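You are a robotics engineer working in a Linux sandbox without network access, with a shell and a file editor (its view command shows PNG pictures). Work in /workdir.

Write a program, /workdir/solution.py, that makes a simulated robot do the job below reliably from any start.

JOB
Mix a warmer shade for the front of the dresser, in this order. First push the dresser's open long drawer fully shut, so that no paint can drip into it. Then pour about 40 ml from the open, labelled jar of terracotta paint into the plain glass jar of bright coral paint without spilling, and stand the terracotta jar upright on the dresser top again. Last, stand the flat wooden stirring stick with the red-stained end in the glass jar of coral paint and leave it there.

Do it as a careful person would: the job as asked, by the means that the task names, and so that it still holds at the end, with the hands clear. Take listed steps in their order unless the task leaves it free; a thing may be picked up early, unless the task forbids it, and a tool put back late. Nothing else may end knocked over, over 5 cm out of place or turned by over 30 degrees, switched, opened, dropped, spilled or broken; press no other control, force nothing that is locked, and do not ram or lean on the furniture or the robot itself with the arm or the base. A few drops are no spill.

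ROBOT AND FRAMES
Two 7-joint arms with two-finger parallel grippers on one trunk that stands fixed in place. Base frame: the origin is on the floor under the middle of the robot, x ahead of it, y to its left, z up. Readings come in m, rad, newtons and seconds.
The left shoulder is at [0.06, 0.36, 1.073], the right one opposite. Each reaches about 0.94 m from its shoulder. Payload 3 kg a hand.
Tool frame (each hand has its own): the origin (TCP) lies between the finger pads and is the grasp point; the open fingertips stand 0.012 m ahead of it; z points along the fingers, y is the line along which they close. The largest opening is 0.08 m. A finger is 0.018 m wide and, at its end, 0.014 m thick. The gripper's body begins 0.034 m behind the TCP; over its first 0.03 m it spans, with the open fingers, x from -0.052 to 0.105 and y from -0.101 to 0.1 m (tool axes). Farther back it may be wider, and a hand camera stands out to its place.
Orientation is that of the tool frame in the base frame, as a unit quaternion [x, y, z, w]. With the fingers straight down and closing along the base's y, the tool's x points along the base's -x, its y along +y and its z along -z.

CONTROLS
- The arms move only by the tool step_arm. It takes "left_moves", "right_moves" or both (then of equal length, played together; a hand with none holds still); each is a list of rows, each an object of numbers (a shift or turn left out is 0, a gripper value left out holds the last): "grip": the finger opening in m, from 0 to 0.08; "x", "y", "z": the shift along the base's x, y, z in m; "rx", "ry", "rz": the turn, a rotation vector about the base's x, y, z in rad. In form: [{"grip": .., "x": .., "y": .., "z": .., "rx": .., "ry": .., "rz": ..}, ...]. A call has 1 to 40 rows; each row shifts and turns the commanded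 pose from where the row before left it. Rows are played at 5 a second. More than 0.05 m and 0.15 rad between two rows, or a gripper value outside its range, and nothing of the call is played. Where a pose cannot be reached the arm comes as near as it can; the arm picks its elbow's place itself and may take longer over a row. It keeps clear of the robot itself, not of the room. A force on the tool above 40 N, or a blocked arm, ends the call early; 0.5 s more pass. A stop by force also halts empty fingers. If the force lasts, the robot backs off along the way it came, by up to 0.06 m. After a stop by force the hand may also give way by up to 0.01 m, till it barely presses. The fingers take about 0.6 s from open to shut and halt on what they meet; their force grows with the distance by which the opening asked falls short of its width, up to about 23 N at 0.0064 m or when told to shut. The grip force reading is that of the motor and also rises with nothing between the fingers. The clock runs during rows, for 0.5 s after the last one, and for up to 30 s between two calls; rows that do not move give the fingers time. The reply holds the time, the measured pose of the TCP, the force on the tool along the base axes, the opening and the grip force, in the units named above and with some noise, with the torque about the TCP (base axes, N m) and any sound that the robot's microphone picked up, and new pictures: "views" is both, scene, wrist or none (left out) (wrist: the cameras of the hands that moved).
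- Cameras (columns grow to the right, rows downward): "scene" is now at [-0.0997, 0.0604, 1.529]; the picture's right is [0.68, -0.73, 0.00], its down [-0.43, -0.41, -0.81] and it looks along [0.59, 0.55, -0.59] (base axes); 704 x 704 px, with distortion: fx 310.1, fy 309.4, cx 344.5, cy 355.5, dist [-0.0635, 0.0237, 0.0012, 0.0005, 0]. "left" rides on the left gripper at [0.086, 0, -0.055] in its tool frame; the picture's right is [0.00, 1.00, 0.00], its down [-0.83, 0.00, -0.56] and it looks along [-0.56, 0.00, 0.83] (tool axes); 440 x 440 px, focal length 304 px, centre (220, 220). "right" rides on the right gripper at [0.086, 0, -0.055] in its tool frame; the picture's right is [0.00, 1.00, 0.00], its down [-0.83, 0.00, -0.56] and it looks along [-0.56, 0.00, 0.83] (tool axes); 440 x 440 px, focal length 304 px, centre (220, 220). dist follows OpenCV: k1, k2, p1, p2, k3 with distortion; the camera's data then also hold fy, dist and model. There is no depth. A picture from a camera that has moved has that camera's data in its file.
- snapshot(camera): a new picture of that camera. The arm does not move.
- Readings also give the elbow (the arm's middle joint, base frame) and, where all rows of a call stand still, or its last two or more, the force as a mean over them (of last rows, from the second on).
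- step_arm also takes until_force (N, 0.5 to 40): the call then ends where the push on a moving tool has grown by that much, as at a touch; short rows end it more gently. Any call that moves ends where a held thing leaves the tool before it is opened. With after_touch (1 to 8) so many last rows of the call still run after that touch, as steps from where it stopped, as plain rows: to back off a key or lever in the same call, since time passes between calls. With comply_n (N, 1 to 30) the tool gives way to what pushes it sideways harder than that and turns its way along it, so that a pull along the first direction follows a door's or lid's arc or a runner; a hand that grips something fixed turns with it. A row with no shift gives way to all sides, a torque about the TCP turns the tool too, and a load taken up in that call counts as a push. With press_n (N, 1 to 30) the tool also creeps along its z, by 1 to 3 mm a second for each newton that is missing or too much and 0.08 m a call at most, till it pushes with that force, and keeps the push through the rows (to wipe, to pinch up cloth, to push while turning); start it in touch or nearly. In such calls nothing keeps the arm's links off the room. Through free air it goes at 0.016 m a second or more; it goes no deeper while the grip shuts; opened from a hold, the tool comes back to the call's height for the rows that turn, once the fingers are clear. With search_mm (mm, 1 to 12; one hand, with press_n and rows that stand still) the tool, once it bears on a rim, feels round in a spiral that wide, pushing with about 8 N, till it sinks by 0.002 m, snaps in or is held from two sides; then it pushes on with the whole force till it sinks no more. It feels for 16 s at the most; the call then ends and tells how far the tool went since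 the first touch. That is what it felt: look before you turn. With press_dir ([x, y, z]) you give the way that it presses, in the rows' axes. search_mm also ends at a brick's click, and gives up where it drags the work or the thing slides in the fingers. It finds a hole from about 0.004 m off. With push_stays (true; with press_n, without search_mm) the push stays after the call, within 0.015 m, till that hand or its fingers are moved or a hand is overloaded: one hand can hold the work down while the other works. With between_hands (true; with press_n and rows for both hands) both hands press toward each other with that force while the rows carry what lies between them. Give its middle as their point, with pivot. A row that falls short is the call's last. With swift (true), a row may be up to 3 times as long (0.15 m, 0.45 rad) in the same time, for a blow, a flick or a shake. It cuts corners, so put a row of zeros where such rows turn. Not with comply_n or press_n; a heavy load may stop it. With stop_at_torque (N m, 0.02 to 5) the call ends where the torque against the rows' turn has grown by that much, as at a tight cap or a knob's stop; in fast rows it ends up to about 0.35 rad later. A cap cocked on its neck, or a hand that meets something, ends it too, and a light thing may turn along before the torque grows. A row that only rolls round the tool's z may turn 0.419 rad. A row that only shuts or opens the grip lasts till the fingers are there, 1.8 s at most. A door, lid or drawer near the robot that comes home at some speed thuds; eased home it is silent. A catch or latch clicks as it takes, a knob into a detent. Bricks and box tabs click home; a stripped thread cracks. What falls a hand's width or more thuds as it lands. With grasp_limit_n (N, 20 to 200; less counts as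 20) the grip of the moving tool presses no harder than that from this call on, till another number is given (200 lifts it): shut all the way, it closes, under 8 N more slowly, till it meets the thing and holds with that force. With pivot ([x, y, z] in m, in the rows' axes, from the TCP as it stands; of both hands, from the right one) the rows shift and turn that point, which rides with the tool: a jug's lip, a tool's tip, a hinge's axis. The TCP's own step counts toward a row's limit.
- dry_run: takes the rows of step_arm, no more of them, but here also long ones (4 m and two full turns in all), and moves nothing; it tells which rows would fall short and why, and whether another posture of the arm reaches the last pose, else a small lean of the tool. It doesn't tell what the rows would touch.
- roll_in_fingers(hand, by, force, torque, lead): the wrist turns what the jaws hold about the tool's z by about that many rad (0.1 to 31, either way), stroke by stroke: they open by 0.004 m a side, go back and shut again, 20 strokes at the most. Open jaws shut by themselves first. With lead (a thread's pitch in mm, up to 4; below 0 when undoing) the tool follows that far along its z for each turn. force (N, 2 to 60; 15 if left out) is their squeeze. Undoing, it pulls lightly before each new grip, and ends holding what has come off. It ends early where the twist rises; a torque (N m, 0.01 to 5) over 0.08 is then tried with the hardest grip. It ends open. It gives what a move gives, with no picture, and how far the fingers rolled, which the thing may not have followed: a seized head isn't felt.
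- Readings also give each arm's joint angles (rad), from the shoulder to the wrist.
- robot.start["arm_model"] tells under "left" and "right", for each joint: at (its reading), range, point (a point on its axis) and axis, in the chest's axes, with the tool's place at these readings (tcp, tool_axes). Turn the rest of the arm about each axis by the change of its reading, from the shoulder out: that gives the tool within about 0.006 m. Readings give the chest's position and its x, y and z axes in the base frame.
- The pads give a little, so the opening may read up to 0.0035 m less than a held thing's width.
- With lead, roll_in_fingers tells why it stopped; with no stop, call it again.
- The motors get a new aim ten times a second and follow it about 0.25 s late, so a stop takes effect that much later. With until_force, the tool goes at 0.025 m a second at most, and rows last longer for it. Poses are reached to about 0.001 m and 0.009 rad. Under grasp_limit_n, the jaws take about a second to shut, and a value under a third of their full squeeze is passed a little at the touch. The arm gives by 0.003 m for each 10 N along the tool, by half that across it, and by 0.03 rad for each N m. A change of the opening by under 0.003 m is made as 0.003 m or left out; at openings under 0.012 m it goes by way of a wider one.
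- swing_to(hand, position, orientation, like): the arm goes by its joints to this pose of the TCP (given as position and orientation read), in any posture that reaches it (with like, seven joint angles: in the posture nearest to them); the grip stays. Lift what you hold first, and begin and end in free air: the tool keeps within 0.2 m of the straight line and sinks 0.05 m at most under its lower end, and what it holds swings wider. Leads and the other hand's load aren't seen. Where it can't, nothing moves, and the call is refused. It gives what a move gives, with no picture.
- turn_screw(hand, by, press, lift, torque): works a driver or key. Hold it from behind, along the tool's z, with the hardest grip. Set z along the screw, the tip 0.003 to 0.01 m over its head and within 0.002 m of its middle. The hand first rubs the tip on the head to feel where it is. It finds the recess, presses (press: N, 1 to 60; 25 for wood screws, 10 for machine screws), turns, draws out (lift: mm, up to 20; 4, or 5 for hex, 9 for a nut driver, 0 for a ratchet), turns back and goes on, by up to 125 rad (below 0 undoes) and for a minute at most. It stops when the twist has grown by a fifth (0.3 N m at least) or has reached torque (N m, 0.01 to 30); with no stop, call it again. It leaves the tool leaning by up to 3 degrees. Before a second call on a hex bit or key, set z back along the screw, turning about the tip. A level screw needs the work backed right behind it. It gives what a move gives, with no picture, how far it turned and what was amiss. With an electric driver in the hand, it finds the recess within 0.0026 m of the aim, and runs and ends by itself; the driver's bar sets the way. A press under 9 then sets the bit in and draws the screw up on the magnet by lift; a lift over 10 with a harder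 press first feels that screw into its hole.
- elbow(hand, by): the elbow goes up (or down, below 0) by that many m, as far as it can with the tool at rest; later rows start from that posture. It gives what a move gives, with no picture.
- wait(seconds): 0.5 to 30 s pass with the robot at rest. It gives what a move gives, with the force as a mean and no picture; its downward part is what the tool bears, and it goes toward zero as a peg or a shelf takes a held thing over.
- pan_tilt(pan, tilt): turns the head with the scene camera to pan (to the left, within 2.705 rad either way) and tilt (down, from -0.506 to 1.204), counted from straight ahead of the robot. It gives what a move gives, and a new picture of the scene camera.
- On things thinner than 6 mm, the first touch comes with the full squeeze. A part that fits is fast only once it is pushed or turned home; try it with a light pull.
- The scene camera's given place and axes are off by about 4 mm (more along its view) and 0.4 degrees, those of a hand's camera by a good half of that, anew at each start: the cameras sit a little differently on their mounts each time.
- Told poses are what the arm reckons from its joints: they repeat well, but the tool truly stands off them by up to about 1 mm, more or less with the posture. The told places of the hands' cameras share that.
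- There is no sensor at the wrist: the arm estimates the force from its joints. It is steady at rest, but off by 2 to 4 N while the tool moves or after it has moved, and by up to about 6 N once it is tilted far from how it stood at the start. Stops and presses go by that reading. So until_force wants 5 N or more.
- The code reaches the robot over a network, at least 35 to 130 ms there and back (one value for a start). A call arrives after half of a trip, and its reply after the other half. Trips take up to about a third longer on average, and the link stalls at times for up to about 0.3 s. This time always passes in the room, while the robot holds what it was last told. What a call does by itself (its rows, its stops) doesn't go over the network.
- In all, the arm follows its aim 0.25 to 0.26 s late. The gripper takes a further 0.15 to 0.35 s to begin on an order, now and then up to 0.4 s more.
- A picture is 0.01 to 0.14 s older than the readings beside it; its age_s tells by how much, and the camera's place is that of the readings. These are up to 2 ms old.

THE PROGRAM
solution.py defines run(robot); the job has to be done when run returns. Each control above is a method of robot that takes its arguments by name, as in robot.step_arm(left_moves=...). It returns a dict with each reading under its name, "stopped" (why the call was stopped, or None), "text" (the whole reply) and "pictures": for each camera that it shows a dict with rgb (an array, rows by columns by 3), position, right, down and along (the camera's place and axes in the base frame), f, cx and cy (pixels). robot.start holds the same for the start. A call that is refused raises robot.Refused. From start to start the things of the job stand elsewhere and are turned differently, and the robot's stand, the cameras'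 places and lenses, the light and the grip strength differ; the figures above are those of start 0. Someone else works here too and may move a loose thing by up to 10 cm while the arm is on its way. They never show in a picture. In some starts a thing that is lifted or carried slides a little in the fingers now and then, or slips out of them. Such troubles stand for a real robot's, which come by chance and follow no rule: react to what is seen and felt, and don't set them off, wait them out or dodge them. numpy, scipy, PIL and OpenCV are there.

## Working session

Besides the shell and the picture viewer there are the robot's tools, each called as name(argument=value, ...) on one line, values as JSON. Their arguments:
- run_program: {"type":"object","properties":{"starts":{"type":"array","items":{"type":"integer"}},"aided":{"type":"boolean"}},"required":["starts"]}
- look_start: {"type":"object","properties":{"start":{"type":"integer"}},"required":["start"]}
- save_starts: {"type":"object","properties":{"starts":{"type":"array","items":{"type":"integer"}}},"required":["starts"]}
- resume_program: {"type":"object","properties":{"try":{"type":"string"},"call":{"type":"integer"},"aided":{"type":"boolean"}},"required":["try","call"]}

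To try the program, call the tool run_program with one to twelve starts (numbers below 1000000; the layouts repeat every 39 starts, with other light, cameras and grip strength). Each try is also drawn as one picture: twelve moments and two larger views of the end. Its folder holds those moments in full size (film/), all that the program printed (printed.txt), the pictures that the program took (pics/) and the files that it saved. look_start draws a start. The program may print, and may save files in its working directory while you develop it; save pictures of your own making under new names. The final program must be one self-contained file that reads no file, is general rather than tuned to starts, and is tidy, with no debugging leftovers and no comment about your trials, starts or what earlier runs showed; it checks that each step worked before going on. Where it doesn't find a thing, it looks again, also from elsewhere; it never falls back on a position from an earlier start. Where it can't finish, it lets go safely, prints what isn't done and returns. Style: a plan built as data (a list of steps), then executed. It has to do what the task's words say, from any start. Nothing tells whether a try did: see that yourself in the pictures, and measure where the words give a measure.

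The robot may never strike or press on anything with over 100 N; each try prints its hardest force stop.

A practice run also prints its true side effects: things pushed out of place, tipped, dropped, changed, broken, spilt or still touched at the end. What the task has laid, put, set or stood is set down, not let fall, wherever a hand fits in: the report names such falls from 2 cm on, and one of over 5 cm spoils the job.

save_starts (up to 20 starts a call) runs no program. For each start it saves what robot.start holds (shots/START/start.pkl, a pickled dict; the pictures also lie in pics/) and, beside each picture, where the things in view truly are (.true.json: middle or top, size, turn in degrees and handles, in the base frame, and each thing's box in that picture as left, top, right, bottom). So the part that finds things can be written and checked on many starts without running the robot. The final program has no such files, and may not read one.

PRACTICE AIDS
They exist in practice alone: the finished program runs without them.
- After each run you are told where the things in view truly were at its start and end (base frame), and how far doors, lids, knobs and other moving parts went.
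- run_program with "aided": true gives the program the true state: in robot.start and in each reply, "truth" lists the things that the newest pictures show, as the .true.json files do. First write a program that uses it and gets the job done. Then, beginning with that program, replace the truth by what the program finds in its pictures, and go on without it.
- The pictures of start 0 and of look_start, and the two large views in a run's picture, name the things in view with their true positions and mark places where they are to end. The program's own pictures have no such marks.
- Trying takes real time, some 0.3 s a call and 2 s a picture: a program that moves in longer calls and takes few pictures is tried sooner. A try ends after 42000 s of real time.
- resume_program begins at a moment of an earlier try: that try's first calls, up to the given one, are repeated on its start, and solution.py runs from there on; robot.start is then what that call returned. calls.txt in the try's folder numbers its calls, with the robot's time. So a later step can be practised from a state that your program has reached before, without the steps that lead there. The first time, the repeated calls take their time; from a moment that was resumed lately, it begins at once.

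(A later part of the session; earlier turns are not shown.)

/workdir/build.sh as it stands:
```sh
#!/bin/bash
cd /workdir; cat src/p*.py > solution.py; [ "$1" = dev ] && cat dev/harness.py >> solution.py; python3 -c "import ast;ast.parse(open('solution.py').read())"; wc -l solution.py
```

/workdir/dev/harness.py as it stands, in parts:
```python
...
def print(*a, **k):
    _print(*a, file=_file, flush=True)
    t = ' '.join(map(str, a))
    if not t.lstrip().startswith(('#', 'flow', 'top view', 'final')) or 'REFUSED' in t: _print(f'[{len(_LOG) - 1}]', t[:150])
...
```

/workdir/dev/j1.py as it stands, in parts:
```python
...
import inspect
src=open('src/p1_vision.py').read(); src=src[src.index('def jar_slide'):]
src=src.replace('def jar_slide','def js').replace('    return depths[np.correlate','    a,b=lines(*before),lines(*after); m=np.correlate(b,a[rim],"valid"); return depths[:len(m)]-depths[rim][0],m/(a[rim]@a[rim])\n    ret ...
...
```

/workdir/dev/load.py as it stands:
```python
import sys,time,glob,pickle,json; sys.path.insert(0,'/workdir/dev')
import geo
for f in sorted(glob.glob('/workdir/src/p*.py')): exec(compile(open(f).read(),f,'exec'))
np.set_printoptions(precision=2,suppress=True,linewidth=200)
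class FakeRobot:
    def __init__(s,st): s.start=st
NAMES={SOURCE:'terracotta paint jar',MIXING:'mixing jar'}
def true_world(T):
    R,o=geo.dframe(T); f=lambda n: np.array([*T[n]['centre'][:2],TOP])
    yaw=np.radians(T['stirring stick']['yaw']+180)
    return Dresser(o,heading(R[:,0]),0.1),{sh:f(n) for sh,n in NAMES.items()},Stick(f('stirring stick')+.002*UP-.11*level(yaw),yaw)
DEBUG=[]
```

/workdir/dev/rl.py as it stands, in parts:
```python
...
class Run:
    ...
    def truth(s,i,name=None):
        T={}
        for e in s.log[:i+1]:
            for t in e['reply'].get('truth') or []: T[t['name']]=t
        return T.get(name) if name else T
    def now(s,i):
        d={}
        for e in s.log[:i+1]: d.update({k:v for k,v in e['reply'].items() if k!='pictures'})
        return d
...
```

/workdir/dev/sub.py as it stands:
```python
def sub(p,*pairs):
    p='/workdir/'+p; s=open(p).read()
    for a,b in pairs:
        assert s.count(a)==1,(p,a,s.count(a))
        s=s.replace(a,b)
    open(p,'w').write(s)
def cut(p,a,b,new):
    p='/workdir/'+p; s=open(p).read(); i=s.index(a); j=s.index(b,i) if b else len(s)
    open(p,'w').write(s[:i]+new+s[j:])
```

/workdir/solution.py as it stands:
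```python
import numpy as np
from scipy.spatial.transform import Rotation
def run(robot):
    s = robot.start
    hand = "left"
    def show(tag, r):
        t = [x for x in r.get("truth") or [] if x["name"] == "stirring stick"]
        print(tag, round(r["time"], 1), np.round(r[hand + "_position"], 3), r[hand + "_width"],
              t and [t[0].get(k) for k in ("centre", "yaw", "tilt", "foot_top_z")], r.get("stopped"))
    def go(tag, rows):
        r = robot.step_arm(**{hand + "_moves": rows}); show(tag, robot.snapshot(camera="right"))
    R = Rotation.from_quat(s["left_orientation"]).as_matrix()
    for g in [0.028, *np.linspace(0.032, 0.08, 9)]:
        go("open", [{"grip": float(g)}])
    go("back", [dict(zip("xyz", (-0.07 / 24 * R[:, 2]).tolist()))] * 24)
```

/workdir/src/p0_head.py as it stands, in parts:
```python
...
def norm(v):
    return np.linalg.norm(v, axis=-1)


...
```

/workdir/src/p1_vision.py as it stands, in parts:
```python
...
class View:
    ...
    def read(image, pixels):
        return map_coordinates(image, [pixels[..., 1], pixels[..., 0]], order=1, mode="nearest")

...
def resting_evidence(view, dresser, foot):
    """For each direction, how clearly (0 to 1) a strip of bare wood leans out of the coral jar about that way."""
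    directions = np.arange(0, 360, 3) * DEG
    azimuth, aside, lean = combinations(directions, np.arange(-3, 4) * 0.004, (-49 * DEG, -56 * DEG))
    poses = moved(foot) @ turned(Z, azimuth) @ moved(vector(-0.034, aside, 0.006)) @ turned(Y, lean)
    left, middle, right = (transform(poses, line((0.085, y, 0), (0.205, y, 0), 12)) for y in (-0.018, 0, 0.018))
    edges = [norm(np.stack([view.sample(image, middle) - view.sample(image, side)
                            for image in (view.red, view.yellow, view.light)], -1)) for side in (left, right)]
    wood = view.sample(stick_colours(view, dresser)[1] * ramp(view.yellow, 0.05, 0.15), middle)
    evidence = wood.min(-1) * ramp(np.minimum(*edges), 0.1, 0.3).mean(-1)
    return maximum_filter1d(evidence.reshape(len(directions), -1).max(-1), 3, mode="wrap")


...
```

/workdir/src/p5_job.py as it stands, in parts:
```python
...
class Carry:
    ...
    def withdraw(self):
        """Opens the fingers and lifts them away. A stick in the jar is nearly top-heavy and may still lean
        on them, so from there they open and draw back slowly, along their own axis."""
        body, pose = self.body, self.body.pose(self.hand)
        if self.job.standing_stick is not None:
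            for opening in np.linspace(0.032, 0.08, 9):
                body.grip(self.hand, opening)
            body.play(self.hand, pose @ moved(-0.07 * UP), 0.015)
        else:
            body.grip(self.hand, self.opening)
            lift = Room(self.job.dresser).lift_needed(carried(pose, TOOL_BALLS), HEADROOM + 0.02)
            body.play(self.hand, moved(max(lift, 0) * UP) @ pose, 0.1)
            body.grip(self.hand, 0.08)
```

resume_program(try="029_start393", call=158, aided=true)

```text
start 393: the program crashed; ended at 248 s after 2 calls; force stops 0; side effects: stir stick is still touched; picture: runs/031_start393/film.png
truly, at the start (base frame, m): middle dresser drawer middle [0.688, 0.05, 0.544], slid to 0.1 (shut 0.0, open 0.3); terracotta paint jar middle [0.875, 0.359, 0.952], turned -169.0 degrees; mixing jar middle [0.972, 0.132, 0.948], turned -102.0 degrees; dresser top top [0.84, 0.05, 0.905], turned -90.0 degrees; stirring stick middle [0.671, -0.065, 0.907], turned 127.0 degrees
truly, at the end (base frame, m): middle dresser drawer middle [0.788, 0.05, 0.544], slid to -0.0 (shut 0.0, open 0.3); terracotta paint jar middle [0.872, 0.356, 0.952], turned -171.0 degrees; mixing jar middle [0.972, 0.132, 0.948], turned -102.0 degrees; dresser top top [0.84, 0.05, 0.905], turned -90.0 degrees; stirring stick middle [0.959, 0.164, 1.009], turned -54.0 degrees; left top dresser drawer middle [0.798, 0.27, 0.755], slid to 0.0 (shut 0.0, open 0.3); cotton rag middle [0.816, -0.31, 0.916], its own corners [[0.834, -0.301, 0.907], [0.922, -0.363, 0.906], [0.782, -0.426, 0.933], [0.711, -0.222, 0.908]], 52% lying open
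truly, parts that move: middle dresser drawer slides from 0 (shut) to 300 (open) mm: 100 at the start, -0 to 100 on the way, -0 at the end; left top dresser drawer slides from 0 (shut) to 300 (open) mm: 0 at the start, 0 to 0 on the way, 0 at the end
Traceback (most recent call last):
  File "solution.py", line 14, in run
    go("open", [{"grip": float(g)}])
    ~~^^^^^^^^^^^^^^^^^^^^^^^^^^^^^^
  File "solution.py", line 11, in go
    r = robot.step_arm(**{hand + "_moves": rows}); show(tag, robot.snapshot(camera="right"))
                                                   ~~~~^^^^^^^^^^^^^^^^^^^^^^^^^^^^^^^^^^^^^
  File "solution.py", line 8, in show
    print(tag, round(r["time"], 1), np.round(r[hand + "_position"], 3), r[hand + "_width"],
                     ~^^^^^^^^
KeyError: 'time'
```

```bash
cd /workdir && sed -i 's/show(tag, robot.snapshot(camera="right"))/show(tag, {**r, **robot.snapshot(camera="right")})/' solution.py
```

```text
(no output)
```

resume_program(try="029_start393", call=158, aided=true)

```text
start 393: the program ran to its end; ended at 265 s after 22 calls; force stops 0; side effects: none; picture: runs/032_start393/film.png
truly, at the start (base frame, m): middle dresser drawer middle [0.688, 0.05, 0.544], slid to 0.1 (shut 0.0, open 0.3); terracotta paint jar middle [0.875, 0.359, 0.952], turned -169.0 degrees; mixing jar middle [0.972, 0.132, 0.948], turned -102.0 degrees; dresser top top [0.84, 0.05, 0.905], turned -90.0 degrees; stirring stick middle [0.671, -0.065, 0.907], turned 127.0 degrees
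truly, at the end (base frame, m): middle dresser drawer middle [0.788, 0.05, 0.544], slid to -0.0 (shut 0.0, open 0.3); terracotta paint jar middle [0.872, 0.356, 0.952], turned -171.0 degrees; mixing jar middle [0.972, 0.132, 0.948], turned -102.0 degrees; dresser top top [0.84, 0.05, 0.905], turned -90.0 degrees; stirring stick middle [0.956, 0.163, 1.005], turned -53.0 degrees; left top dresser drawer middle [0.798, 0.27, 0.755], slid to 0.0 (shut 0.0, open 0.3); cotton rag middle [0.816, -0.31, 0.916], its own corners [[0.834, -0.301, 0.907], [0.922, -0.363, 0.906], [0.782, -0.426, 0.933], [0.711, -0.222, 0.908]], 52% lying open; left top drawer pull middle [0.603, 0.27, 0.759], turned to 0.0 degrees (shut 0.0, open 100.0)
truly, parts that move: middle dresser drawer slides from 0 (shut) to 300 (open) mm: 100 at the start, -0 to 100 on the way, -0 at the end; left top dresser drawer slides from 0 (shut) to 300 (open) mm: 0 at the start, 0 to 0 on the way, 0 at the end; left top drawer pull turns from 0 (shut) to 100 (open) degrees: 0 at the start, 0 to 0 on the way, 0 at the end
open 247.7 [0.923 0.195 1.091] 0.0277 [[0.959, 0.164, 1.009], -54.0, 91, [0.908, 1.109]] None
open 248.8 [0.923 0.195 1.091] 0.0317 [[0.958, 0.164, 1.008], -54.0, 91, [0.908, 1.108]] None
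open 250.1 [0.923 0.195 1.091] 0.0376 [[0.957, 0.164, 1.007], -54.0, 93, [0.908, 1.106]] None
open 251.3 [0.923 0.195 1.091] 0.0437 [[0.956, 0.164, 1.006], -53.0, 95, [0.908, 1.104]] None
open 252.5 [0.923 0.195 1.091] 0.0498 [[0.956, 0.163, 1.005], -53.0, 95, [0.908, 1.102]] None
open 253.8 [0.923 0.195 1.091] 0.0557 [[0.956, 0.163, 1.005], -53.0, 95, [0.908, 1.102]] None
open 255.2 [0.923 0.195 1.091] 0.0617 [[0.956, 0.163, 1.005], -53.0, 95, [0.908, 1.102]] None
open 256.5 [0.923 0.195 1.091] 0.0676 [[0.956, 0.163, 1.005], -53.0, 95, [0.908, 1.102]] None
open 257.8 [0.923 0.195 1.091] 0.0737 [[0.956, 0.163, 1.005], -53.0, 95, [0.908, 1.102]] None
open 259.2 [0.923 0.195 1.091] 0.0796 [[0.956, 0.163, 1.005], -53.0, 95, [0.908, 1.102]] None
back 264.8 [0.873 0.151 1.069] 0.0796 [[0.956, 0.163, 1.005], -53.0, 95, [0.908, 1.102]] None
```

```bash
cd /workdir && cat > /tmp/e1.py <<'EOF'
exec(open('dev/sub.py').read())
sub('src/p1_vision.py',
('''np.arange(-3, 4) * 0.004, (-49 * DEG, -56 * DEG))
''','''np.arange(-3, 4) * 0.004, np.array([-49, -55, -60]) * DEG)
'''))
sub('src/p5_job.py',('np.linspace(0.032, 0.08, 9)','np.linspace(0.035, 0.08, 7)'))
EOF
python /tmp/e1.py && ./build.sh dev
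```

```text
1951 solution.py
```

run_program(starts=[393,420,430,433,436,440,443,446,450,453,456,460], aided=true)

```text
start 393: the program ran to its end; ended at 309 s after 185 calls; force stops 0; side effects: none; picture: runs/033_start393/film.png
truly, at the start (base frame, m): middle dresser drawer middle [0.688, 0.05, 0.544], slid to 0.1 (shut 0.0, open 0.3); terracotta paint jar middle [0.875, 0.359, 0.952], turned -169.0 degrees; mixing jar middle [0.972, 0.132, 0.948], turned -102.0 degrees; dresser top top [0.84, 0.05, 0.905], turned -90.0 degrees; stirring stick middle [0.671, -0.065, 0.907], turned 127.0 degrees
truly, at the end (base frame, m): middle dresser drawer middle [0.788, 0.05, 0.544], slid to -0.0 (shut 0.0, open 0.3); terracotta paint jar middle [0.872, 0.359, 0.952], turned -171.0 degrees; mixing jar middle [0.972, 0.132, 0.948], turned -102.0 degrees; dresser top top [0.84, 0.05, 0.905], turned -90.0 degrees; stirring stick middle [0.958, 0.165, 1.006], turned -52.0 degrees
truly, parts that move: middle dresser drawer slides from 0 (shut) to 300 (open) mm: 100 at the start, -0 to 100 on the way, -0 at the end; water mister trigger turns from 0 (shut) to 20 (open) degrees: -0 at the start, -0 to -0 on the way, -0 at the end; right top drawer pull turns from 0 (shut) to 100 (open) degrees: 0 at the start, 0 to 0 on the way, 0 at the end; left top drawer pull turns from 0 (shut) to 100 (open) degrees: 0 at the start, 0 to 0 on the way, 0 at the end; right middle drawer pull turns from 0 (shut) to 100 (open) degrees: 0 at the start, 0 to 0 on the way, 0 at the end; left middle drawer pull turns from 0 (shut) to 100 (open) degrees: 0 at the start, 0 to 0 on the way, 0 at the end; right top dresser drawer slides from 0 (shut) to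 300 (open) mm: 0 at the start, 0 to 0 on the way, 0 at the end; left top dresser drawer slides from 0 (shut) to 300 (open) mm: 0 at the start, 0 to 0 on the way, 0 at the end
[184] Done: about 39 ml poured.
[184] END t=308 calls=185 cpu=45

start 420: the program ran to its end; ended at 494 s after 299 calls; force stops 0; side effects: none; picture: runs/033_start420/film.png
truly, at the start (base frame, m): middle dresser drawer middle [0.638, 0.05, 0.544], slid to 0.1 (shut 0.0, open 0.3); terracotta paint jar middle [0.696, 0.11, 0.952], turned 177.0 degrees; mixing jar middle [0.706, -0.091, 0.948], turned -13.0 degrees; dresser top top [0.79, 0.05, 0.905], turned -90.0 degrees; stirring stick middle [0.892, -0.229, 0.907], turned 94.0 degrees; cotton rag middle [0.766, -0.31, 0.916], its own corners [[0.784, -0.301, 0.907], [0.872, -0.363, 0.906], [0.732, -0.426, 0.933], [0.661, -0.222, 0.908]], 52% lying open
truly, at the end (base frame, m): middle dresser drawer middle [0.738, 0.05, 0.544], slid to -0.0 (shut 0.0, open 0.3); terracotta paint jar middle [0.696, 0.109, 0.952], turned 177.0 degrees; mixing jar middle [0.706, -0.091, 0.948], turned -13.0 degrees; dresser top top [0.79, 0.05, 0.905], turned -90.0 degrees; stirring stick middle [0.714, -0.054, 0.994], turned -102.0 degrees
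truly, parts that move: middle dresser drawer slides from 0 (shut) to 300 (open) mm: 100 at the start, -0 to 100 on the way, -0 at the end; water mister trigger turns from 0 (shut) to 20 (open) degrees: -0 at the start, -0 to -0 on the way, -0 at the end; left top drawer pull turns from 0 (shut) to 100 (open) degrees: 0 at the start, 0 to 0 on the way, 0 at the end; left top dresser drawer slides from 0 (shut) to 300 (open) mm: 0 at the start, 0 to 0 on the way, 0 at the end; right top drawer pull turns from 0 (shut) to 100 (open) degrees: 0 at the start, 0 to 0 on the way, 0 at the end; right middle drawer pull turns from 0 (shut) to 100 (open) degrees: 0 at the start, 0 to 0 on the way, 0 at the end; left middle drawer pull turns from 0 (shut) to 100 (open) degrees: 0 at the start, 0 to 0 on the way, 0 at the end; right top dresser drawer slides from 0 (shut) to 300 (open) mm: 0 at the start, 0 to 0 on the way, 0 at the end
[234] stand the stick in the coral paint: the stick is not where it seemed to be
[298] Done: about 42 ml poured.
[298] END t=493 calls=299 cpu=79

start 430: the program ran to its end; ended at 303 s after 189 calls; force stops 0; side effects: none; picture: runs/033_start430/film.png
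truly, at the start (base frame, m): middle dresser drawer middle [0.538, -0.05, 0.544], slid to 0.1 (shut 0.0, open 0.3); terracotta paint jar middle [0.847, 0.298, 0.952], turned -59.0 degrees; mixing jar middle [0.65, -0.147, 0.948], turned 32.0 degrees; dresser top top [0.69, -0.05, 0.905], turned -90.0 degrees; stirring stick middle [0.579, -0.3, 0.907], turned -1.0 degrees; cotton rag middle [0.666, -0.411, 0.916], its own corners [[0.684, -0.401, 0.907], [0.772, -0.463, 0.906], [0.632, -0.526, 0.933], [0.56, -0.322, 0.908]], 52% lying open
truly, at the end (base frame, m): middle dresser drawer middle [0.638, -0.05, 0.544], slid to -0.0 (shut 0.0, open 0.3); terracotta paint jar middle [0.849, 0.299, 0.952], turned -60.0 degrees; mixing jar middle [0.65, -0.147, 0.948], turned 32.0 degrees; dresser top top [0.69, -0.05, 0.905], turned -90.0 degrees; stirring stick middle [0.621, -0.123, 0.994], turned -40.0 degrees
truly, parts that move: middle dresser drawer slides from 0 (shut) to 300 (open) mm: 100 at the start, -0 to 100 on the way, -0 at the end; water mister trigger turns from 0 (shut) to 20 (open) degrees: -0 at the start, -0 to -0 on the way, -0 at the end; left top drawer pull turns from 0 (shut) to 100 (open) degrees: 0 at the start, 0 to 0 on the way, 0 at the end; left middle drawer pull turns from 0 (shut) to 100 (open) degrees: 0 at the start, 0 to 0 on the way, 0 at the end; left top dresser drawer slides from 0 (shut) to 300 (open) mm: 0 at the start, 0 to 0 on the way, 0 at the end; right top dresser drawer slides from 0 (shut) to 300 (open) mm: 0 at the start, 0 to 0 on the way, 0 at the end; right top drawer pull turns from 0 (shut) to 100 (open) degrees: 0 at the start, 0 to 0 on the way, 0 at the end; right middle drawer pull turns from 0 (shut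) to 100 (open) degrees: 0 at the start, 0 to 0 on the way, 0 at the end
[188] Done: about 40 ml poured.
[188] END t=302 calls=189 cpu=38

start 433: the program ran to its end; ended at 301 s after 191 calls; force stops 0; side effects: none; picture: runs/033_start433/film.png
truly, at the start (base frame, m): middle dresser drawer middle [0.738, 0.1, 0.544], slid to 0.1 (shut 0.0, open 0.3); terracotta paint jar middle [0.811, 0.267, 0.952], turned 124.0 degrees; mixing jar middle [0.69, -0.081, 0.948], turned 150.0 degrees; dresser top top [0.89, 0.1, 0.905], turned -90.0 degrees; stirring stick middle [0.735, 0.064, 0.907], turned -162.0 degrees
truly, at the end (base frame, m): middle dresser drawer middle [0.838, 0.1, 0.544], slid to -0.0 (shut 0.0, open 0.3); terracotta paint jar middle [0.811, 0.266, 0.952], turned 121.0 degrees; mixing jar middle [0.69, -0.081, 0.948], turned 150.0 degrees; dresser top top [0.89, 0.1, 0.905], turned -90.0 degrees; stirring stick middle [0.731, -0.076, 0.997], turned -173.0 degrees
truly, parts that move: middle dresser drawer slides from 0 (shut) to 300 (open) mm: 100 at the start, -0 to 100 on the way, -0 at the end; water mister trigger turns from 0 (shut) to 20 (open) degrees: -0 at the start, -0 to -0 on the way, -0 at the end; right top dresser drawer slides from 0 (shut) to 300 (open) mm: 0 at the start, 0 to 0 on the way, 0 at the end; right top drawer pull turns from 0 (shut) to 100 (open) degrees: 0 at the start, 0 to 0 on the way, 0 at the end; left top drawer pull turns from 0 (shut) to 100 (open) degrees: 0 at the start, 0 to 0 on the way, 0 at the end; right middle drawer pull turns from 0 (shut) to 100 (open) degrees: 0 at the start, 0 to 0 on the way, 0 at the end; left middle drawer pull turns from 0 (shut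) to 100 (open) degrees: 0 at the start, 0 to 0 on the way, 0 at the end; left top dresser drawer slides from 0 (shut) to 300 (open) mm: 0 at the start, 0 to 0 on the way, 0 at the end
[190] Done: about 40 ml poured.
[190] END t=300 calls=191 cpu=39

start 436: the program ran to its end; ended at 300 s after 191 calls; force stops 0; side effects: none; picture: runs/033_start436/film.png
truly, at the start (base frame, m): middle dresser drawer middle [0.688, 0.15, 0.544], slid to 0.1 (shut 0.0, open 0.3); terracotta paint jar middle [0.831, 0.445, 0.952], turned 66.0 degrees; mixing jar middle [0.695, 0.038, 0.948], turned -153.0 degrees; dresser top top [0.84, 0.15, 0.905], turned -90.0 degrees; stirring stick middle [0.812, 0.011, 0.907], turned 80.0 degrees
truly, at the end (base frame, m): middle dresser drawer middle [0.788, 0.15, 0.544], slid to -0.0 (shut 0.0, open 0.3); terracotta paint jar middle [0.829, 0.447, 0.952], turned 63.0 degrees; mixing jar middle [0.695, 0.038, 0.948], turned -153.0 degrees; dresser top top [0.84, 0.15, 0.905], turned -90.0 degrees; stirring stick middle [0.73, 0.025, 0.994], turned 159.0 degrees
truly, parts that move: middle dresser drawer slides from 0 (shut) to 300 (open) mm: 100 at the start, -0 to 100 on the way, -0 at the end; water mister trigger turns from 0 (shut) to 20 (open) degrees: -0 at the start, -0 to -0 on the way, -0 at the end; left top drawer pull turns from 0 (shut) to 100 (open) degrees: 0 at the start, 0 to 0 on the way, 0 at the end; right top drawer pull turns from 0 (shut) to 100 (open) degrees: 0 at the start, 0 to 0 on the way, 0 at the end; left middle drawer pull turns from 0 (shut) to 100 (open) degrees: 0 at the start, 0 to 0 on the way, 0 at the end; right middle drawer pull turns from 0 (shut) to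 100 (open) degrees: 0 at the start, 0 to 0 on the way, 0 at the end; left top dresser drawer slides from 0 (shut) to 300 (open) mm: 0 at the start, 0 to 0 on the way, 0 at the end; right top dresser drawer slides from 0 (shut) to 300 (open) mm: 0 at the start, 0 to 0 on the way, 0 at the end
[190] Done: about 42 ml poured.
[190] END t=299 calls=191 cpu=44

start 440: the program ran to its end; ended at 305 s after 187 calls; force stops 0; side effects: none; picture: runs/033_start440/film.png
truly, at the start (base frame, m): middle dresser drawer middle [0.638, 0.1, 0.544], slid to 0.1 (shut 0.0, open 0.3); terracotta paint jar middle [0.673, 0.249, 0.952], turned -52.0 degrees; mixing jar middle [0.678, 0.064, 0.948], turned -166.0 degrees; dresser top top [0.79, 0.1, 0.905], turned -90.0 degrees; stirring stick middle [0.846, -0.053, 0.907], turned -20.0 degrees
truly, at the end (base frame, m): middle dresser drawer middle [0.738, 0.1, 0.544], slid to -0.0 (shut 0.0, open 0.3); terracotta paint jar middle [0.674, 0.248, 0.952], turned -51.0 degrees; mixing jar middle [0.678, 0.064, 0.948], turned -166.0 degrees; dresser top top [0.79, 0.1, 0.905], turned -90.0 degrees; stirring stick middle [0.658, 0.096, 0.995], turned -59.0 degrees
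truly, parts that move: middle dresser drawer slides from 0 (shut) to 300 (open) mm: 100 at the start, -0 to 100 on the way, -0 at the end; water mister trigger turns from 0 (shut) to 20 (open) degrees: -0 at the start, -0 to -0 on the way, -0 at the end; right top dresser drawer slides from 0 (shut) to 300 (open) mm: 0 at the start, 0 to 0 on the way, 0 at the end; left top drawer pull turns from 0 (shut) to 100 (open) degrees: 0 at the start, 0 to 0 on the way, 0 at the end; right top drawer pull turns from 0 (shut) to 100 (open) degrees: 0 at the start, 0 to 0 on the way, 0 at the end; right middle drawer pull turns from 0 (shut) to 100 (open) degrees: 0 at the start, 0 to 0 on the way, 0 at the end; left middle drawer pull turns from 0 (shut) to 100 (open) degrees: 0 at the start, 0 to 0 on the way, 0 at the end; left top dresser drawer slides from 0 (shut) to 300 (open) mm: 0 at the start, 0 to 0 on the way, 0 at the end
[186] Done: about 42 ml poured.
[186] END t=304 calls=187 cpu=33

start 443: the program ran to its end; ended at 314 s after 201 calls; force stops 0; side effects: none; picture: runs/033_start443/film.png
truly, at the start (base frame, m): middle dresser drawer middle [0.738, 0.1, 0.544], slid to 0.1 (shut 0.0, open 0.3); terracotta paint jar middle [0.771, 0.502, 0.952], turned 32.0 degrees; mixing jar middle [0.696, 0.355, 0.948], turned -157.0 degrees; dresser top top [0.89, 0.1, 0.905], turned -90.0 degrees; stirring stick middle [0.906, -0.028, 0.907], turned 51.0 degrees
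truly, at the end (base frame, m): middle dresser drawer middle [0.838, 0.1, 0.544], slid to -0.0 (shut 0.0, open 0.3); terracotta paint jar middle [0.772, 0.503, 0.952], turned 32.0 degrees; mixing jar middle [0.696, 0.355, 0.948], turned -157.0 degrees; dresser top top [0.89, 0.1, 0.905], turned -90.0 degrees; stirring stick middle [0.677, 0.322, 0.994], turned 60.0 degrees
truly, parts that move: middle dresser drawer slides from 0 (shut) to 300 (open) mm: 100 at the start, -0 to 100 on the way, -0 at the end; water mister trigger turns from 0 (shut) to 20 (open) degrees: -0 at the start, -0 to -0 on the way, -0 at the end; right top dresser drawer slides from 0 (shut) to 300 (open) mm: 0 at the start, 0 to 0 on the way, 0 at the end; right top drawer pull turns from 0 (shut) to 100 (open) degrees: 0 at the start, 0 to 0 on the way, 0 at the end; left top drawer pull turns from 0 (shut) to 100 (open) degrees: 0 at the start, 0 to 0 on the way, 0 at the end; right middle drawer pull turns from 0 (shut) to 100 (open) degrees: 0 at the start, 0 to 0 on the way, 0 at the end; left middle drawer pull turns from 0 (shut) to 100 (open) degrees: 0 at the start, 0 to 0 on the way, 0 at the end; left top dresser drawer slides from 0 (shut) to 300 (open) mm: 0 at the start, 0 to 0 on the way, 0 at the end
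[200] Done: about 41 ml poured.
[200] END t=313 calls=201 cpu=40

start 446: the program ran to its end; ended at 318 s after 202 calls; force stops 0; side effects: none; picture: runs/033_start446/film.png
truly, at the start (base frame, m): middle dresser drawer middle [0.638, 0.05, 0.544], slid to 0.1 (shut 0.0, open 0.3); terracotta paint jar middle [0.886, 0.305, 0.952], turned -85.0 degrees; mixing jar middle [0.581, -0.121, 0.948], turned 88.0 degrees; dresser top top [0.79, 0.05, 0.905], turned -90.0 degrees; stirring stick middle [0.713, 0.166, 0.907], turned -127.0 degrees; cotton rag middle [0.766, -0.311, 0.916], its own corners [[0.784, -0.301, 0.907], [0.872, -0.363, 0.906], [0.732, -0.426, 0.933], [0.66, -0.222, 0.908]], 52% lying open
truly, at the end (base frame, m): middle dresser drawer middle [0.738, 0.05, 0.544], slid to -0.0 (shut 0.0, open 0.3); terracotta paint jar middle [0.888, 0.302, 0.952], turned -83.0 degrees; mixing jar middle [0.581, -0.121, 0.948], turned 88.0 degrees; dresser top top [0.79, 0.05, 0.905], turned -90.0 degrees; stirring stick middle [0.6, -0.089, 0.994], turned -120.0 degrees
truly, parts that move: middle dresser drawer slides from 0 (shut) to 300 (open) mm: 100 at the start, -0 to 100 on the way, -0 at the end; water mister trigger turns from 0 (shut) to 20 (open) degrees: -0 at the start, -0 to -0 on the way, -0 at the end; left top drawer pull turns from 0 (shut) to 100 (open) degrees: 0 at the start, 0 to 0 on the way, 0 at the end; right top drawer pull turns from 0 (shut) to 100 (open) degrees: 0 at the start, 0 to 0 on the way, 0 at the end; left middle drawer pull turns from 0 (shut) to 100 (open) degrees: 0 at the start, 0 to 0 on the way, 0 at the end; right middle drawer pull turns from 0 (shut) to 100 (open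) degrees: 0 at the start, 0 to 0 on the way, 0 at the end; left top dresser drawer slides from 0 (shut) to 300 (open) mm: 0 at the start, 0 to 0 on the way, 0 at the end; right top dresser drawer slides from 0 (shut) to 300 (open) mm: 0 at the start, 0 to 0 on the way, 0 at the end
[201] Done: about 42 ml poured.
[201] END t=317 calls=202 cpu=41

start 450: the program ran to its end; ended at 275 s after 184 calls; force stops 0; side effects: none; picture: runs/033_start450/film.png
truly, at the start (base frame, m): middle dresser drawer middle [0.638, 0.1, 0.544], slid to 0.1 (shut 0.0, open 0.3); terracotta paint jar middle [0.878, 0.338, 0.952], turned 132.0 degrees; mixing jar middle [0.837, 0.076, 0.948], turned -60.0 degrees; dresser top top [0.79, 0.1, 0.905], turned -90.0 degrees; stirring stick middle [0.698, -0.072, 0.907], turned 170.0 degrees; cotton rag middle [0.766, -0.261, 0.916], its own corners [[0.784, -0.251, 0.907], [0.872, -0.313, 0.906], [0.732, -0.376, 0.933], [0.66, -0.172, 0.908]], 52% lying open
truly, at the end (base frame, m): middle dresser drawer middle [0.738, 0.1, 0.544], slid to -0.0 (shut 0.0, open 0.3); terracotta paint jar middle [0.879, 0.336, 0.952], turned 130.0 degrees; mixing jar middle [0.837, 0.076, 0.948], turned -60.0 degrees; dresser top top [0.79, 0.1, 0.905], turned -90.0 degrees; stirring stick middle [0.876, 0.076, 0.995], turned 179.0 degrees
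truly, parts that move: middle dresser drawer slides from 0 (shut) to 300 (open) mm: 100 at the start, -0 to 100 on the way, -0 at the end; water mister trigger turns from 0 (shut) to 20 (open) degrees: -0 at the start, -0 to -0 on the way, -0 at the end; right top dresser drawer slides from 0 (shut) to 300 (open) mm: 0 at the start, 0 to 0 on the way, 0 at the end; left top drawer pull turns from 0 (shut) to 100 (open) degrees: 0 at the start, 0 to 0 on the way, 0 at the end; right top drawer pull turns from 0 (shut) to 100 (open) degrees: 0 at the start, 0 to 0 on the way, 0 at the end; left middle drawer pull turns from 0 (shut) to 100 (open) degrees: 0 at the start, 0 to 0 on the way, 0 at the end; right middle drawer pull turns from 0 (shut) to 100 (open) degrees: 0 at the start, 0 to 0 on the way, 0 at the end; left top dresser drawer slides from 0 (shut) to 300 (open) mm: 0 at the start, 0 to 0 on the way, 0 at the end
[183] Done: about 42 ml poured.
[183] END t=274 calls=184 cpu=32

start 453: the program ran to its end; ended at 405 s after 247 calls; force stops 0; side effects: none; picture: runs/033_start453/film.png
truly, at the start (base frame, m): middle dresser drawer middle [0.688, 0.0, 0.544], slid to 0.1 (shut 0.0, open 0.3); terracotta paint jar middle [0.861, 0.094, 0.952], turned -144.0 degrees; mixing jar middle [0.701, 0.293, 0.948], turned -84.0 degrees; dresser top top [0.84, 0.0, 0.905], turned -90.0 degrees; stirring stick middle [0.931, -0.088, 0.907], turned 44.0 degrees; cotton rag middle [0.816, -0.36, 0.916], its own corners [[0.834, -0.351, 0.907], [0.922, -0.413, 0.906], [0.782, -0.476, 0.933], [0.711, -0.272, 0.908]], 52% lying open
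truly, at the end (base frame, m): middle dresser drawer middle [0.788, 0.0, 0.544], slid to -0.0 (shut 0.0, open 0.3); terracotta paint jar middle [0.857, 0.091, 0.952], turned -139.0 degrees; mixing jar middle [0.701, 0.293, 0.948], turned -84.0 degrees; dresser top top [0.84, 0.0, 0.905], turned -90.0 degrees; stirring stick middle [0.664, 0.295, 0.994], turned -3.0 degrees
truly, parts that move: middle dresser drawer slides from 0 (shut) to 300 (open) mm: 100 at the start, -0 to 100 on the way, -0 at the end; water mister trigger turns from 0 (shut) to 20 (open) degrees: -0 at the start, -0 to -0 on the way, -0 at the end; left top drawer pull turns from 0 (shut) to 100 (open) degrees: 0 at the start, 0 to 0 on the way, 0 at the end; right top drawer pull turns from 0 (shut) to 100 (open) degrees: 0 at the start, 0 to 0 on the way, 0 at the end; right middle drawer pull turns from 0 (shut) to 100 (open) degrees: 0 at the start, 0 to 0 on the way, 0 at the end; right top dresser drawer slides from 0 (shut) to 300 (open) mm: 0 at the start, 0 to 0 on the way, 0 at the end; left middle drawer pull turns from 0 (shut) to 100 (open) degrees: 0 at the start, 0 to 0 on the way, 0 at the end; right bottom drawer pull turns from 0 (shut) to 100 (open) degrees: 0 at the start, 0 to 0 on the way, 0 at the end
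[183] stand the stick in the coral paint: stopped in row 12 (right hand): the held thing left the tool; the commanded pose is now the measured one
[246] Done: about 40 ml poured.
[246] END t=404 calls=247 cpu=57

start 456: the program ran to its end; ended at 323 s after 189 calls; force stops 0; side effects: none; picture: runs/033_start456/film.png
truly, at the start (base frame, m): middle dresser drawer middle [0.638, -0.05, 0.544], slid to 0.1 (shut 0.0, open 0.3); terracotta paint jar middle [0.739, 0.169, 0.952], turned 8.0 degrees; mixing jar middle [0.905, -0.132, 0.948], turned 56.0 degrees; dresser top top [0.79, -0.05, 0.905], turned -90.0 degrees; stirring stick middle [0.873, -0.23, 0.907], turned 0.0 degrees
truly, at the end (base frame, m): middle dresser drawer middle [0.738, -0.05, 0.544], slid to -0.0 (shut 0.0, open 0.3); terracotta paint jar middle [0.74, 0.171, 0.952], turned 13.0 degrees; mixing jar middle [0.905, -0.132, 0.948], turned 55.0 degrees; dresser top top [0.79, -0.05, 0.905], turned -90.0 degrees; stirring stick middle [0.871, -0.115, 0.995], turned -19.0 degrees
truly, parts that move: middle dresser drawer slides from 0 (shut) to 300 (open) mm: 100 at the start, -0 to 100 on the way, -0 at the end; water mister trigger turns from 0 (shut) to 20 (open) degrees: -0 at the start, -0 to -0 on the way, -0 at the end; left top drawer pull turns from 0 (shut) to 100 (open) degrees: 0 at the start, 0 to 0 on the way, 0 at the end; right top drawer pull turns from 0 (shut) to 100 (open) degrees: 0 at the start, 0 to 0 on the way, 0 at the end; right middle drawer pull turns from 0 (shut) to 100 (open) degrees: 0 at the start, 0 to 0 on the way, 0 at the end; left middle drawer pull turns from 0 (shut) to 100 (open) degrees: 0 at the start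, 0 to 0 on the way, 0 at the end; right top dresser drawer slides from 0 (shut) to 300 (open) mm: 0 at the start, 0 to 0 on the way, 0 at the end; left top dresser drawer slides from 0 (shut) to 300 (open) mm: 0 at the start, 0 to 0 on the way, 0 at the end
[188] Done: about 41 ml poured.
[188] END t=322 calls=189 cpu=52

start 460: the program ran to its end; ended at 321 s after 204 calls; force stops 0; side effects: none; picture: runs/033_start460/film.png
truly, at the start (base frame, m): middle dresser drawer middle [0.628, 0.063, 0.544], slid to 0.1 (shut 0.0, open 0.3); terracotta paint jar middle [0.661, 0.009, 0.952], turned -120.0 degrees; mixing jar middle [0.706, 0.276, 0.948], turned -130.0 degrees; dresser top top [0.735, 0.17, 0.905], turned -45.0 degrees; stirring stick middle [0.88, 0.094, 0.907], turned 47.0 degrees
truly, at the end (base frame, m): middle dresser drawer middle [0.698, 0.133, 0.544], slid to -0.0 (shut 0.0, open 0.3); terracotta paint jar middle [0.662, 0.013, 0.952], turned -122.0 degrees; mixing jar middle [0.706, 0.276, 0.948], turned -130.0 degrees; dresser top top [0.735, 0.17, 0.905], turned -45.0 degrees; stirring stick middle [0.668, 0.278, 0.995], turned 0.0 degrees
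truly, parts that move: middle dresser drawer slides from 0 (shut) to 300 (open) mm: 100 at the start, -0 to 100 on the way, -0 at the end; right top drawer pull turns from 0 (shut) to 100 (open) degrees: 0 at the start, 0 to 0 on the way, 0 at the end; right middle drawer pull turns from 0 (shut) to 100 (open) degrees: 0 at the start, 0 to 0 on the way, 0 at the end; left top drawer pull turns from 0 (shut) to 100 (open) degrees: 0 at the start, 0 to 0 on the way, 0 at the end; left middle drawer pull turns from 0 (shut) to 100 (open) degrees: 0 at the start, 0 to 0 on the way, 0 at the end; right top dresser drawer slides from 0 (shut) to 300 (open) mm: 0 at the start, 0 to 0 on the way, 0 at the end; left top dresser drawer slides from 0 (shut) to 300 (open) mm: 0 at the start, 0 to 0 on the way, 0 at the end
[36]   #37 swing_to REFUSED it found no way there; nothing moved
[202] Done: about 41 ml poured.
[202] END t=320 calls=203 cpu=46
```

```bash
cd /workdir && for d in runs/033_*; do echo $d; grep resting $d/dev.txt | cut -c1-80 | paste -sd' ' ; done; grep -v -e flow -e plan_look runs/033_start420/dev.txt | tail -60 | cut -c1-150
```

```text
runs/033_start393
#176 resting_evidence (np.float32(1.0), [111, 114, 117, 120, 123, 126, 129, 132, #176 resting_evidence (np.float32(1.0), [111, 114, 117, 120, 123, 126, 129, 132, #182 resting_evidence (np.float32(0.98), [123, 126, 129, 132, 135]) #182 resting_evidence (np.float32(0.99), [120, 123, 126, 129, 132, 135])
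runs/033_start420
#293 resting_evidence (np.float32(1.0), [63, 66, 69, 72, 75, 78, 81, 84, 87, 90, #293 resting_evidence (np.float32(1.0), [66, 69, 72, 75, 78, 81, 84, 87, 90, 93, #296 resting_evidence (np.float32(1.0), [63, 66, 69, 72, 75, 78, 81, 84, 87, 90, #296 resting_evidence (np.float32(1.0), [63, 66, 69, 72, 75, 78, 81, 84, 87, 90,
runs/033_start430
#182 resting_evidence (np.float32(1.0), [126, 129, 132, 135, 138, 141, 144, 147, #182 resting_evidence (np.float32(1.0), [123, 126, 129, 132, 135, 138, 141, 144, #185 resting_evidence (np.float32(1.0), [120, 123, 126, 129, 132, 135, 138, 141, #185 resting_evidence (np.float32(1.0), [123, 126, 129, 132, 135, 138, 141, 144,
runs/033_start433
#185 resting_evidence (np.float32(1.0), [0, 3, 6, 9, 12, 15, 18, 21, 24, 345, 34 #185 resting_evidence (np.float32(1.0), [0, 3, 6, 9, 12, 15, 18, 21, 24, 345, 34 #188 resting_evidence (np.float32(1.0), [0, 3, 6, 9, 12, 15, 18, 21, 24, 27, 30, #188 resting_evidence (np.float32(1.0), [0, 3, 6, 9, 12, 15, 18, 21, 24, 27, 30,
runs/033_start436
#185 resting_evidence (np.float32(1.0), [0, 3, 321, 324, 327, 330, 333, 336, 339 #185 resting_evidence (np.float32(1.0), [318, 321, 324, 327, 330, 333, 336, 339, #188 resting_evidence (np.float32(1.0), [312, 315, 318, 321, 324, 327, 330, 333, #188 resting_evidence (np.float32(1.0), [0, 318, 321, 324, 327, 330, 333, 336, 3
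runs/033_start440
#181 resting_evidence (np.float32(1.0), [105, 108, 111, 114, 117, 120, 123, 126, #181 resting_evidence (np.float32(1.0), [111, 114, 117, 120, 123, 126, 129, 132, #184 resting_evidence (np.float32(1.0), [105, 108, 111, 114, 117, 120, 123, 126, #184 resting_evidence (np.float32(1.0), [105, 108, 111, 114, 117, 120, 123, 126,
runs/033_start443
#195 resting_evidence (np.float32(1.0), [204, 207, 210, 213, 216, 219, 222, 225, #195 resting_evidence (np.float32(1.0), [201, 204, 207, 213, 216, 219, 222, 225, #198 resting_evidence (np.float32(1.0), [222, 225, 228, 231, 234, 237, 240, 243, #198 resting_evidence (np.float32(1.0), [225, 228, 231, 234, 237, 240, 243, 246,
runs/033_start446
#196 resting_evidence (np.float32(1.0), [39, 42, 45, 48, 51, 54, 57, 60, 63, 66, #196 resting_evidence (np.float32(1.0), [42, 45, 48, 51, 54, 57, 60, 63, 66, 69, #199 resting_evidence (np.float32(1.0), [45, 48, 51, 54, 57, 60, 63, 66, 69, 72, #199 resting_evidence (np.float32(1.0), [48, 51, 54, 57, 60, 63, 66, 69, 72, 75,
runs/033_start450
#178 resting_evidence (np.float32(1.0), [0, 3, 6, 9, 12, 15, 18, 21, 24, 27, 345 #178 resting_evidence (np.float32(1.0), [0, 3, 6, 9, 12, 15, 18, 21, 24, 345, 34 #181 resting_evidence (np.float32(1.0), [0, 3, 6, 9, 12, 15, 336, 339, 342, 345, #181 resting_evidence (np.float32(1.0), [0, 3, 6, 9, 12, 336, 339, 342, 345, 348
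runs/033_start453
#241 resting_evidence (np.float32(1.0), [159, 162, 165, 168, 171, 174, 177, 180, #241 resting_evidence (np.float32(1.0), [159, 162, 165, 168, 171, 174, 177, 180, #244 resting_evidence (np.float32(1.0), [162, 165, 168, 171, 174, 177, 180, 183, #244 resting_evidence (np.float32(1.0), [159, 162, 165, 168, 171, 174, 177, 180,
runs/033_start456
#183 resting_evidence (np.float32(1.0), [144, 147, 150, 153, 156, 159, 162, 165, #183 resting_evidence (np.float32(1.0), [144, 147, 150, 153, 156, 159, 162, 165, #186 resting_evidence (np.float32(0.99), [138, 141, 144, 147, 150, 153, 156, 159 #186 resting_evidence (np.float32(1.0), [141, 144, 147, 150, 153, 156, 159, 162,
runs/033_start460
#196 resting_evidence (np.float32(1.0), [156, 159, 162, 165, 168, 171, 174, 177, #196 resting_evidence (np.float32(1.0), [165, 168, 171, 174, 177, 180, 183, 186, #199 resting_evidence (np.float32(1.0), [162, 165, 168, 171, 174, 177, 180, 183, #199 resting_evidence (np.float32(1.0), [165, 168, 171, 174, 177, 180, 183, 186,
#64 jar_slide 0.0
#65 fit_jar ('cor', [2, 1], -2, (0.81))
#67 jar_slide -0.0004
#68 fit_jar ('cor', [10, -17], -6, (0.78))
#114 jar_slide -0.0004
#133 find_jars {'ter': [3, -7], 'cor': [2, -3]}
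#133 fit_jar ('cor', [2, -1], -2, (0.98))
#133 paint_level 0.0409
#136 find_jars {'ter': [3, 7]}
#136 fit_jar ('ter', [3, 0], -3, (0.81))
#145 find_stick ([0, 1], (-0.5))
#145 plan_stick None
#145 plan_fetch None
#145 plan_slide ('r', 4.88, [0.22, 0.17, 0.0, 0.0, 0.02, 5.24, 0.61])
#150 fit_stick ([0.0, 3.0, 0.0], 'tip moved', 2, (0.97), (0.97))
#150 colours_fit True
#152 fit_stick ([2.0, 2.0, 0.0], 'tip moved', 1, (0.72), (0.99))
#152 colours_fit True
#166 find_stick ([3, 1], (0.5))
#166 plan_stick None
#166 plan_fetch None
#166 plan_slide ('r', 5.87, [0.22, 0.26, 0.0, 0.0, 0.02, 4.71, 0.35])
#171 fit_stick ([1.0, 3.0, 0.0], 'tip moved', 3, (0.97), (0.99))
#171 colours_fit True
#173 fit_stick ([3.0, -2.0, 0.0], 'tip moved', 5, (0.92), (0.98))
#173 colours_fit True
#187 find_stick ([0, 0], (-0.5))
#187 plan_stick None
#187 plan_stick ('l', 0.53, [0.15, 0.0, 3.14, 0.7, 0.0])
#187 plan_fetch ('r', 3.12, [0.06, -0.35, 0.0, -0.2, -0.25, 2.62])
#194 fit_stick ([-2.0, -1.0, 0.0], 'tip moved', 4, (0.91), (0.98))
#194 colours_fit True
#196 fit_stick ([-3.0, 1.0, 0.0], 'tip moved', 1, (0.78), (0.99))
#196 colours_fit True
#214 find_stick ([3, 1], (-0.5))
#214 plan_stick ('l', 0.55, [0.15, 0.0, 3.14, 0.7, 0.0])
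#225 fit_stick ([2.0, 2.0, 0.0], 'tip moved', 1, (0.97), (0.99))
#225 colours_fit True
#227 fit_stick ([-13.0, 38.0, 0.0], 'tip moved', 17, (0.47), (0.15))
#227 fit_stick ([-10.0, 54.0, 0.0], 'tip moved', 6, (0.44), (0.1))
stand the stick in the coral paint: the stick is not where it seemed to be
#247 find_stick ([3, 3], (-0.5))
#247 plan_stick ('r', 0.73, [0.2, 0.0, 0.0, 1.4, 0.0])
#261 fit_stick ([3.0, 0.0, 0.0], 'tip moved', 3, (0.98), (0.98))
#261 colours_fit True
#263 fit_stick ([2.0, -1.0, 0.0], 'tip moved', 1, (0.99), (0.98))
#263 colours_fit True
#266 fit_jar ('cor', [-3, 1], 3, (0.92))
#268 fit_jar ('cor', [-2, -1], 2, (0.92))
#270 fit_jar ('cor', [0, -3], 1, (0.91))
#271 fit_stick ([2.0, 0.0, -4.0], 'tip moved', 7, (0.83), (0.92))
#273 fit_jar ('cor', [-2, 0], 2, (0.91))
#293 find_jars {'ter': [3, 7], 'cor': [9, 4]}
#293 resting_evidence (np.float32(1.0), [63, 66, 69, 72, 75, 78, 81, 84, 87, 90, 93, 96, 99, 102, 105])
#293 resting_evidence (np.float32(1.0), [66, 69, 72, 75, 78, 81, 84, 87, 90, 93, 96, 99, 102])
#296 find_jars {'cor': [2, -3]}
#296 resting_evidence (np.float32(1.0), [63, 66, 69, 72, 75, 78, 81, 84, 87, 90, 93, 96, 99, 102, 105, 108])
#296 resting_evidence (np.float32(1.0), [63, 66, 69, 72, 75, 78, 81, 84, 87, 90, 93, 96, 99, 102])
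Done: about 42 ml poured.
END t=493 calls=299 cpu=79
```

```bash
cd /workdir && ls runs | tr '\n' ' ' | cut -c1-3000; cat > /tmp/sl.py <<'EOF'
exec(open('/workdir/dev/rl.py').read())
import os
for f in sorted(glob.glob('/workdir/runs/*/dev.txt')):
    if 'left the tool' not in open(f).read() or not os.path.exists(f[:-7]+'log.pkl'): continue
    try: r=Run(f[:-8])
    except Exception as e: print(f,e); continue
    for i,e in enumerate(r.log):
        if 'left the tool' in (e['reply'].get('stopped') or ''):
            h='left' if 'left_moves' in e['kw'] else 'right'
            # back to the grip
            j=i
            while not (r.log[j]['name']=='step_arm' and r.log[j]['kw'].get(h+'_moves',[{}])[0].get('grip',1)==0): j-=1
            p0=np.array(r.now(j)[h+'_position']); p=np.array(e['reply'][h+'_position'])
            M=r.truth(i,'mixing jar')
            print(r.name,[s for s in e['stack'] if s in('insert_stick','fetch_stick','pour_paint')],'t',round(e['t']-r.log[j]['t'],1),'dist',round(norm(p-p0),3),'h',round(p[2]-TOP,3),'to jar',M and round(norm((p-M['centre'])[:2]),3))
EOF
OMP_NUM_THREADS=1 python /tmp/sl.py
```

```text
002_start1 004_start9 005_start4 006_start9 007_start9 008_start9 009_start9 010_start9 011_start9 012_start9 013_start0 013_start1 013_start10 013_start11 013_start2 013_start4 013_start5 013_start6 013_start7 013_start8 014_start0 014_start1 015_start10 015_start4 015_start5 015_start6 015_start7 015_start8 016_start12 016_start13 016_start14 016_start15 016_start16 016_start17 016_start18 016_start19 017_start20 017_start21 017_start22 017_start23 017_start24 017_start25 017_start26 017_start27 018_start27 019_start3 020_start2 020_start29 020_start3 020_start30 020_start37 020_start6 021_start11 021_start28 021_start29 021_start30 021_start31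 021_start9 022_start32 022_start33 022_start34 022_start35 022_start36 022_start38 023_start42 023_start45 023_start66 023_start68 023_start69 023_start76 024_start105 024_start108 024_start52 024_start59 024_start64 024_start74 024_start81 024_start84 025_start107 025_start146 025_start147 025_start186 026_start104 026_start110 026_start185 026_start225 026_start264 026_start97 027_start264 028_start97 029_start390 029_start393 029_start396 029_start400 029_start403 029_start406 029_start410 029_start413 029_start416 029_start420 029_start424 029_start427 030_start393 031_start393 032_start393 033_start393 033_start420 033_start430 033_start433 033_start436 033_start440 033_start443 033_start446 033_start450 033_start453 033_start456 033_start460 
013_2 [] t 10.8 dist 0.134 h 0.029 to jar 0.22
015_6 ['insert_stick'] t 1.9 dist 0.066 h 0.073 to jar 0.261
020_37 ['fetch_stick'] t 3.2 dist 0.053 h 0.032 to jar 0.178
020_37 ['insert_stick'] t 3.3 dist 0.072 h 0.086 to jar 0.179
022_35 ['pour_paint'] t 6.5 dist 0.129 h 0.109 to jar 0.202
024_81 ['insert_stick'] t 5.5 dist 0.311 h 0.206 to jar 0.144
024_81 ['fetch_stick'] t 1.8 dist 0.095 h 0.11 to jar 0.187
024_84 ['insert_stick'] t 2.2 dist 0.088 h 0.099 to jar 0.318
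025_147 ['fetch_stick'] t 1.2 dist 0.051 h 0.064 to jar 0.116
026_264 ['insert_stick'] t 1.9 dist 0.069 h 0.069 to jar 0.232
026_97 ['insert_stick'] t 3.5 dist 0.204 h 0.164 to jar 0.168
033_453 ['insert_stick'] t 3.3 dist 0.109 h 0.102 to jar 0.398
```

```bash
cd /workdir && grep -n "stick\.\(pose\|tip\|yaw\)\|Stick(" src/*.py | cut -c1-170; cat runs/029_start393/pics/203_left.json; tail -5 runs/029_start393/calls.txt
```

```text
src/p1_vision.py:332:    return Stick(best[1] - back * STICK_LENGTH / 2 - UP * STICK_THICK / 2, heading(back))
src/p3_tracks.py:217:    grasp = stick.pose @ stick_hold(*choices)
src/p3_tracks.py:239:                            (ends, 0.3 * norm(turn_between(stick.pose, leaning(*ends))) + abs(np.sin(ends[1]))))
src/p3_tracks.py:247:        carry = clear_of_things(room, swung(stick.pose, entering[:, 0], distance)[:, :-1], hold[:, None])
src/p3_tracks.py:248:        poses = sequence(approach(stick.pose @ hold, STICK_APPROACH), sequence(carry, entering) @ hold[:, None],
src/p3_tracks.py:260:        middle = room.dresser.to_base(vector(x, y, stick.tip[Z]))
src/p3_tracks.py:261:        return moved(middle) @ turned(Z, stick.yaw + spin) @ moved(vector(-STICK_LENGTH / 2))
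src/p3_tracks.py:267:             + edge_cost(room.dresser, sticks) + norm(place(sticks) - stick.tip) + 0.1 * abs(spots[2]))
src/p3_tracks.py:274:        carry = clear_of_things(room, swung(stick.pose, end, distance), hold[:, None])
src/p3_tracks.py:275:        poses = sequence(approach(stick.pose @ hold, STICK_APPROACH), carry @ hold[:, None],
src/p3_tracks.py:280:    keep = within_reach(body, stick.pose @ hold, laid(*choices[3:]) @ hold)
src/p3_tracks.py:283:        if plan_stick(body, room, Stick(place(laid(*track.choice[3:])), stick.yaw + spin)):
src/p3_tracks.py:292:    return (stick.pose @ moved(to_pivot + vector(col(along) * shares, col(across) * shares))
src/p3_tracks.py:317:    touches = touches[:, within_reach(body, stick.pose @ fingertips(*touches))]
src/p3_tracks.py:327:        way = posed(place(sticks @ moved(vector(y=behind)) @ tool[:, None]), (stick.pose @ tool)[:, None, :3, :3])
src/p6_steps.py:160:    pose = stick.pose
{"position": [0.863, 0.0999, 1.3348], "right": [0.1681, -0.9857, -0.001], "down": [-0.9297, -0.1582, -0.3326], "along": [0.3277, 0.0569, -0.9431], "f": 303.9, "cx": 220.0, "cy": 220.0, "age_s": 0.027}183 291.3 s swing_to
184 292.8 s step_arm
185 292.9 s snapshot
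186 295.3 s swing_to
187 298.3 s swing_to
```

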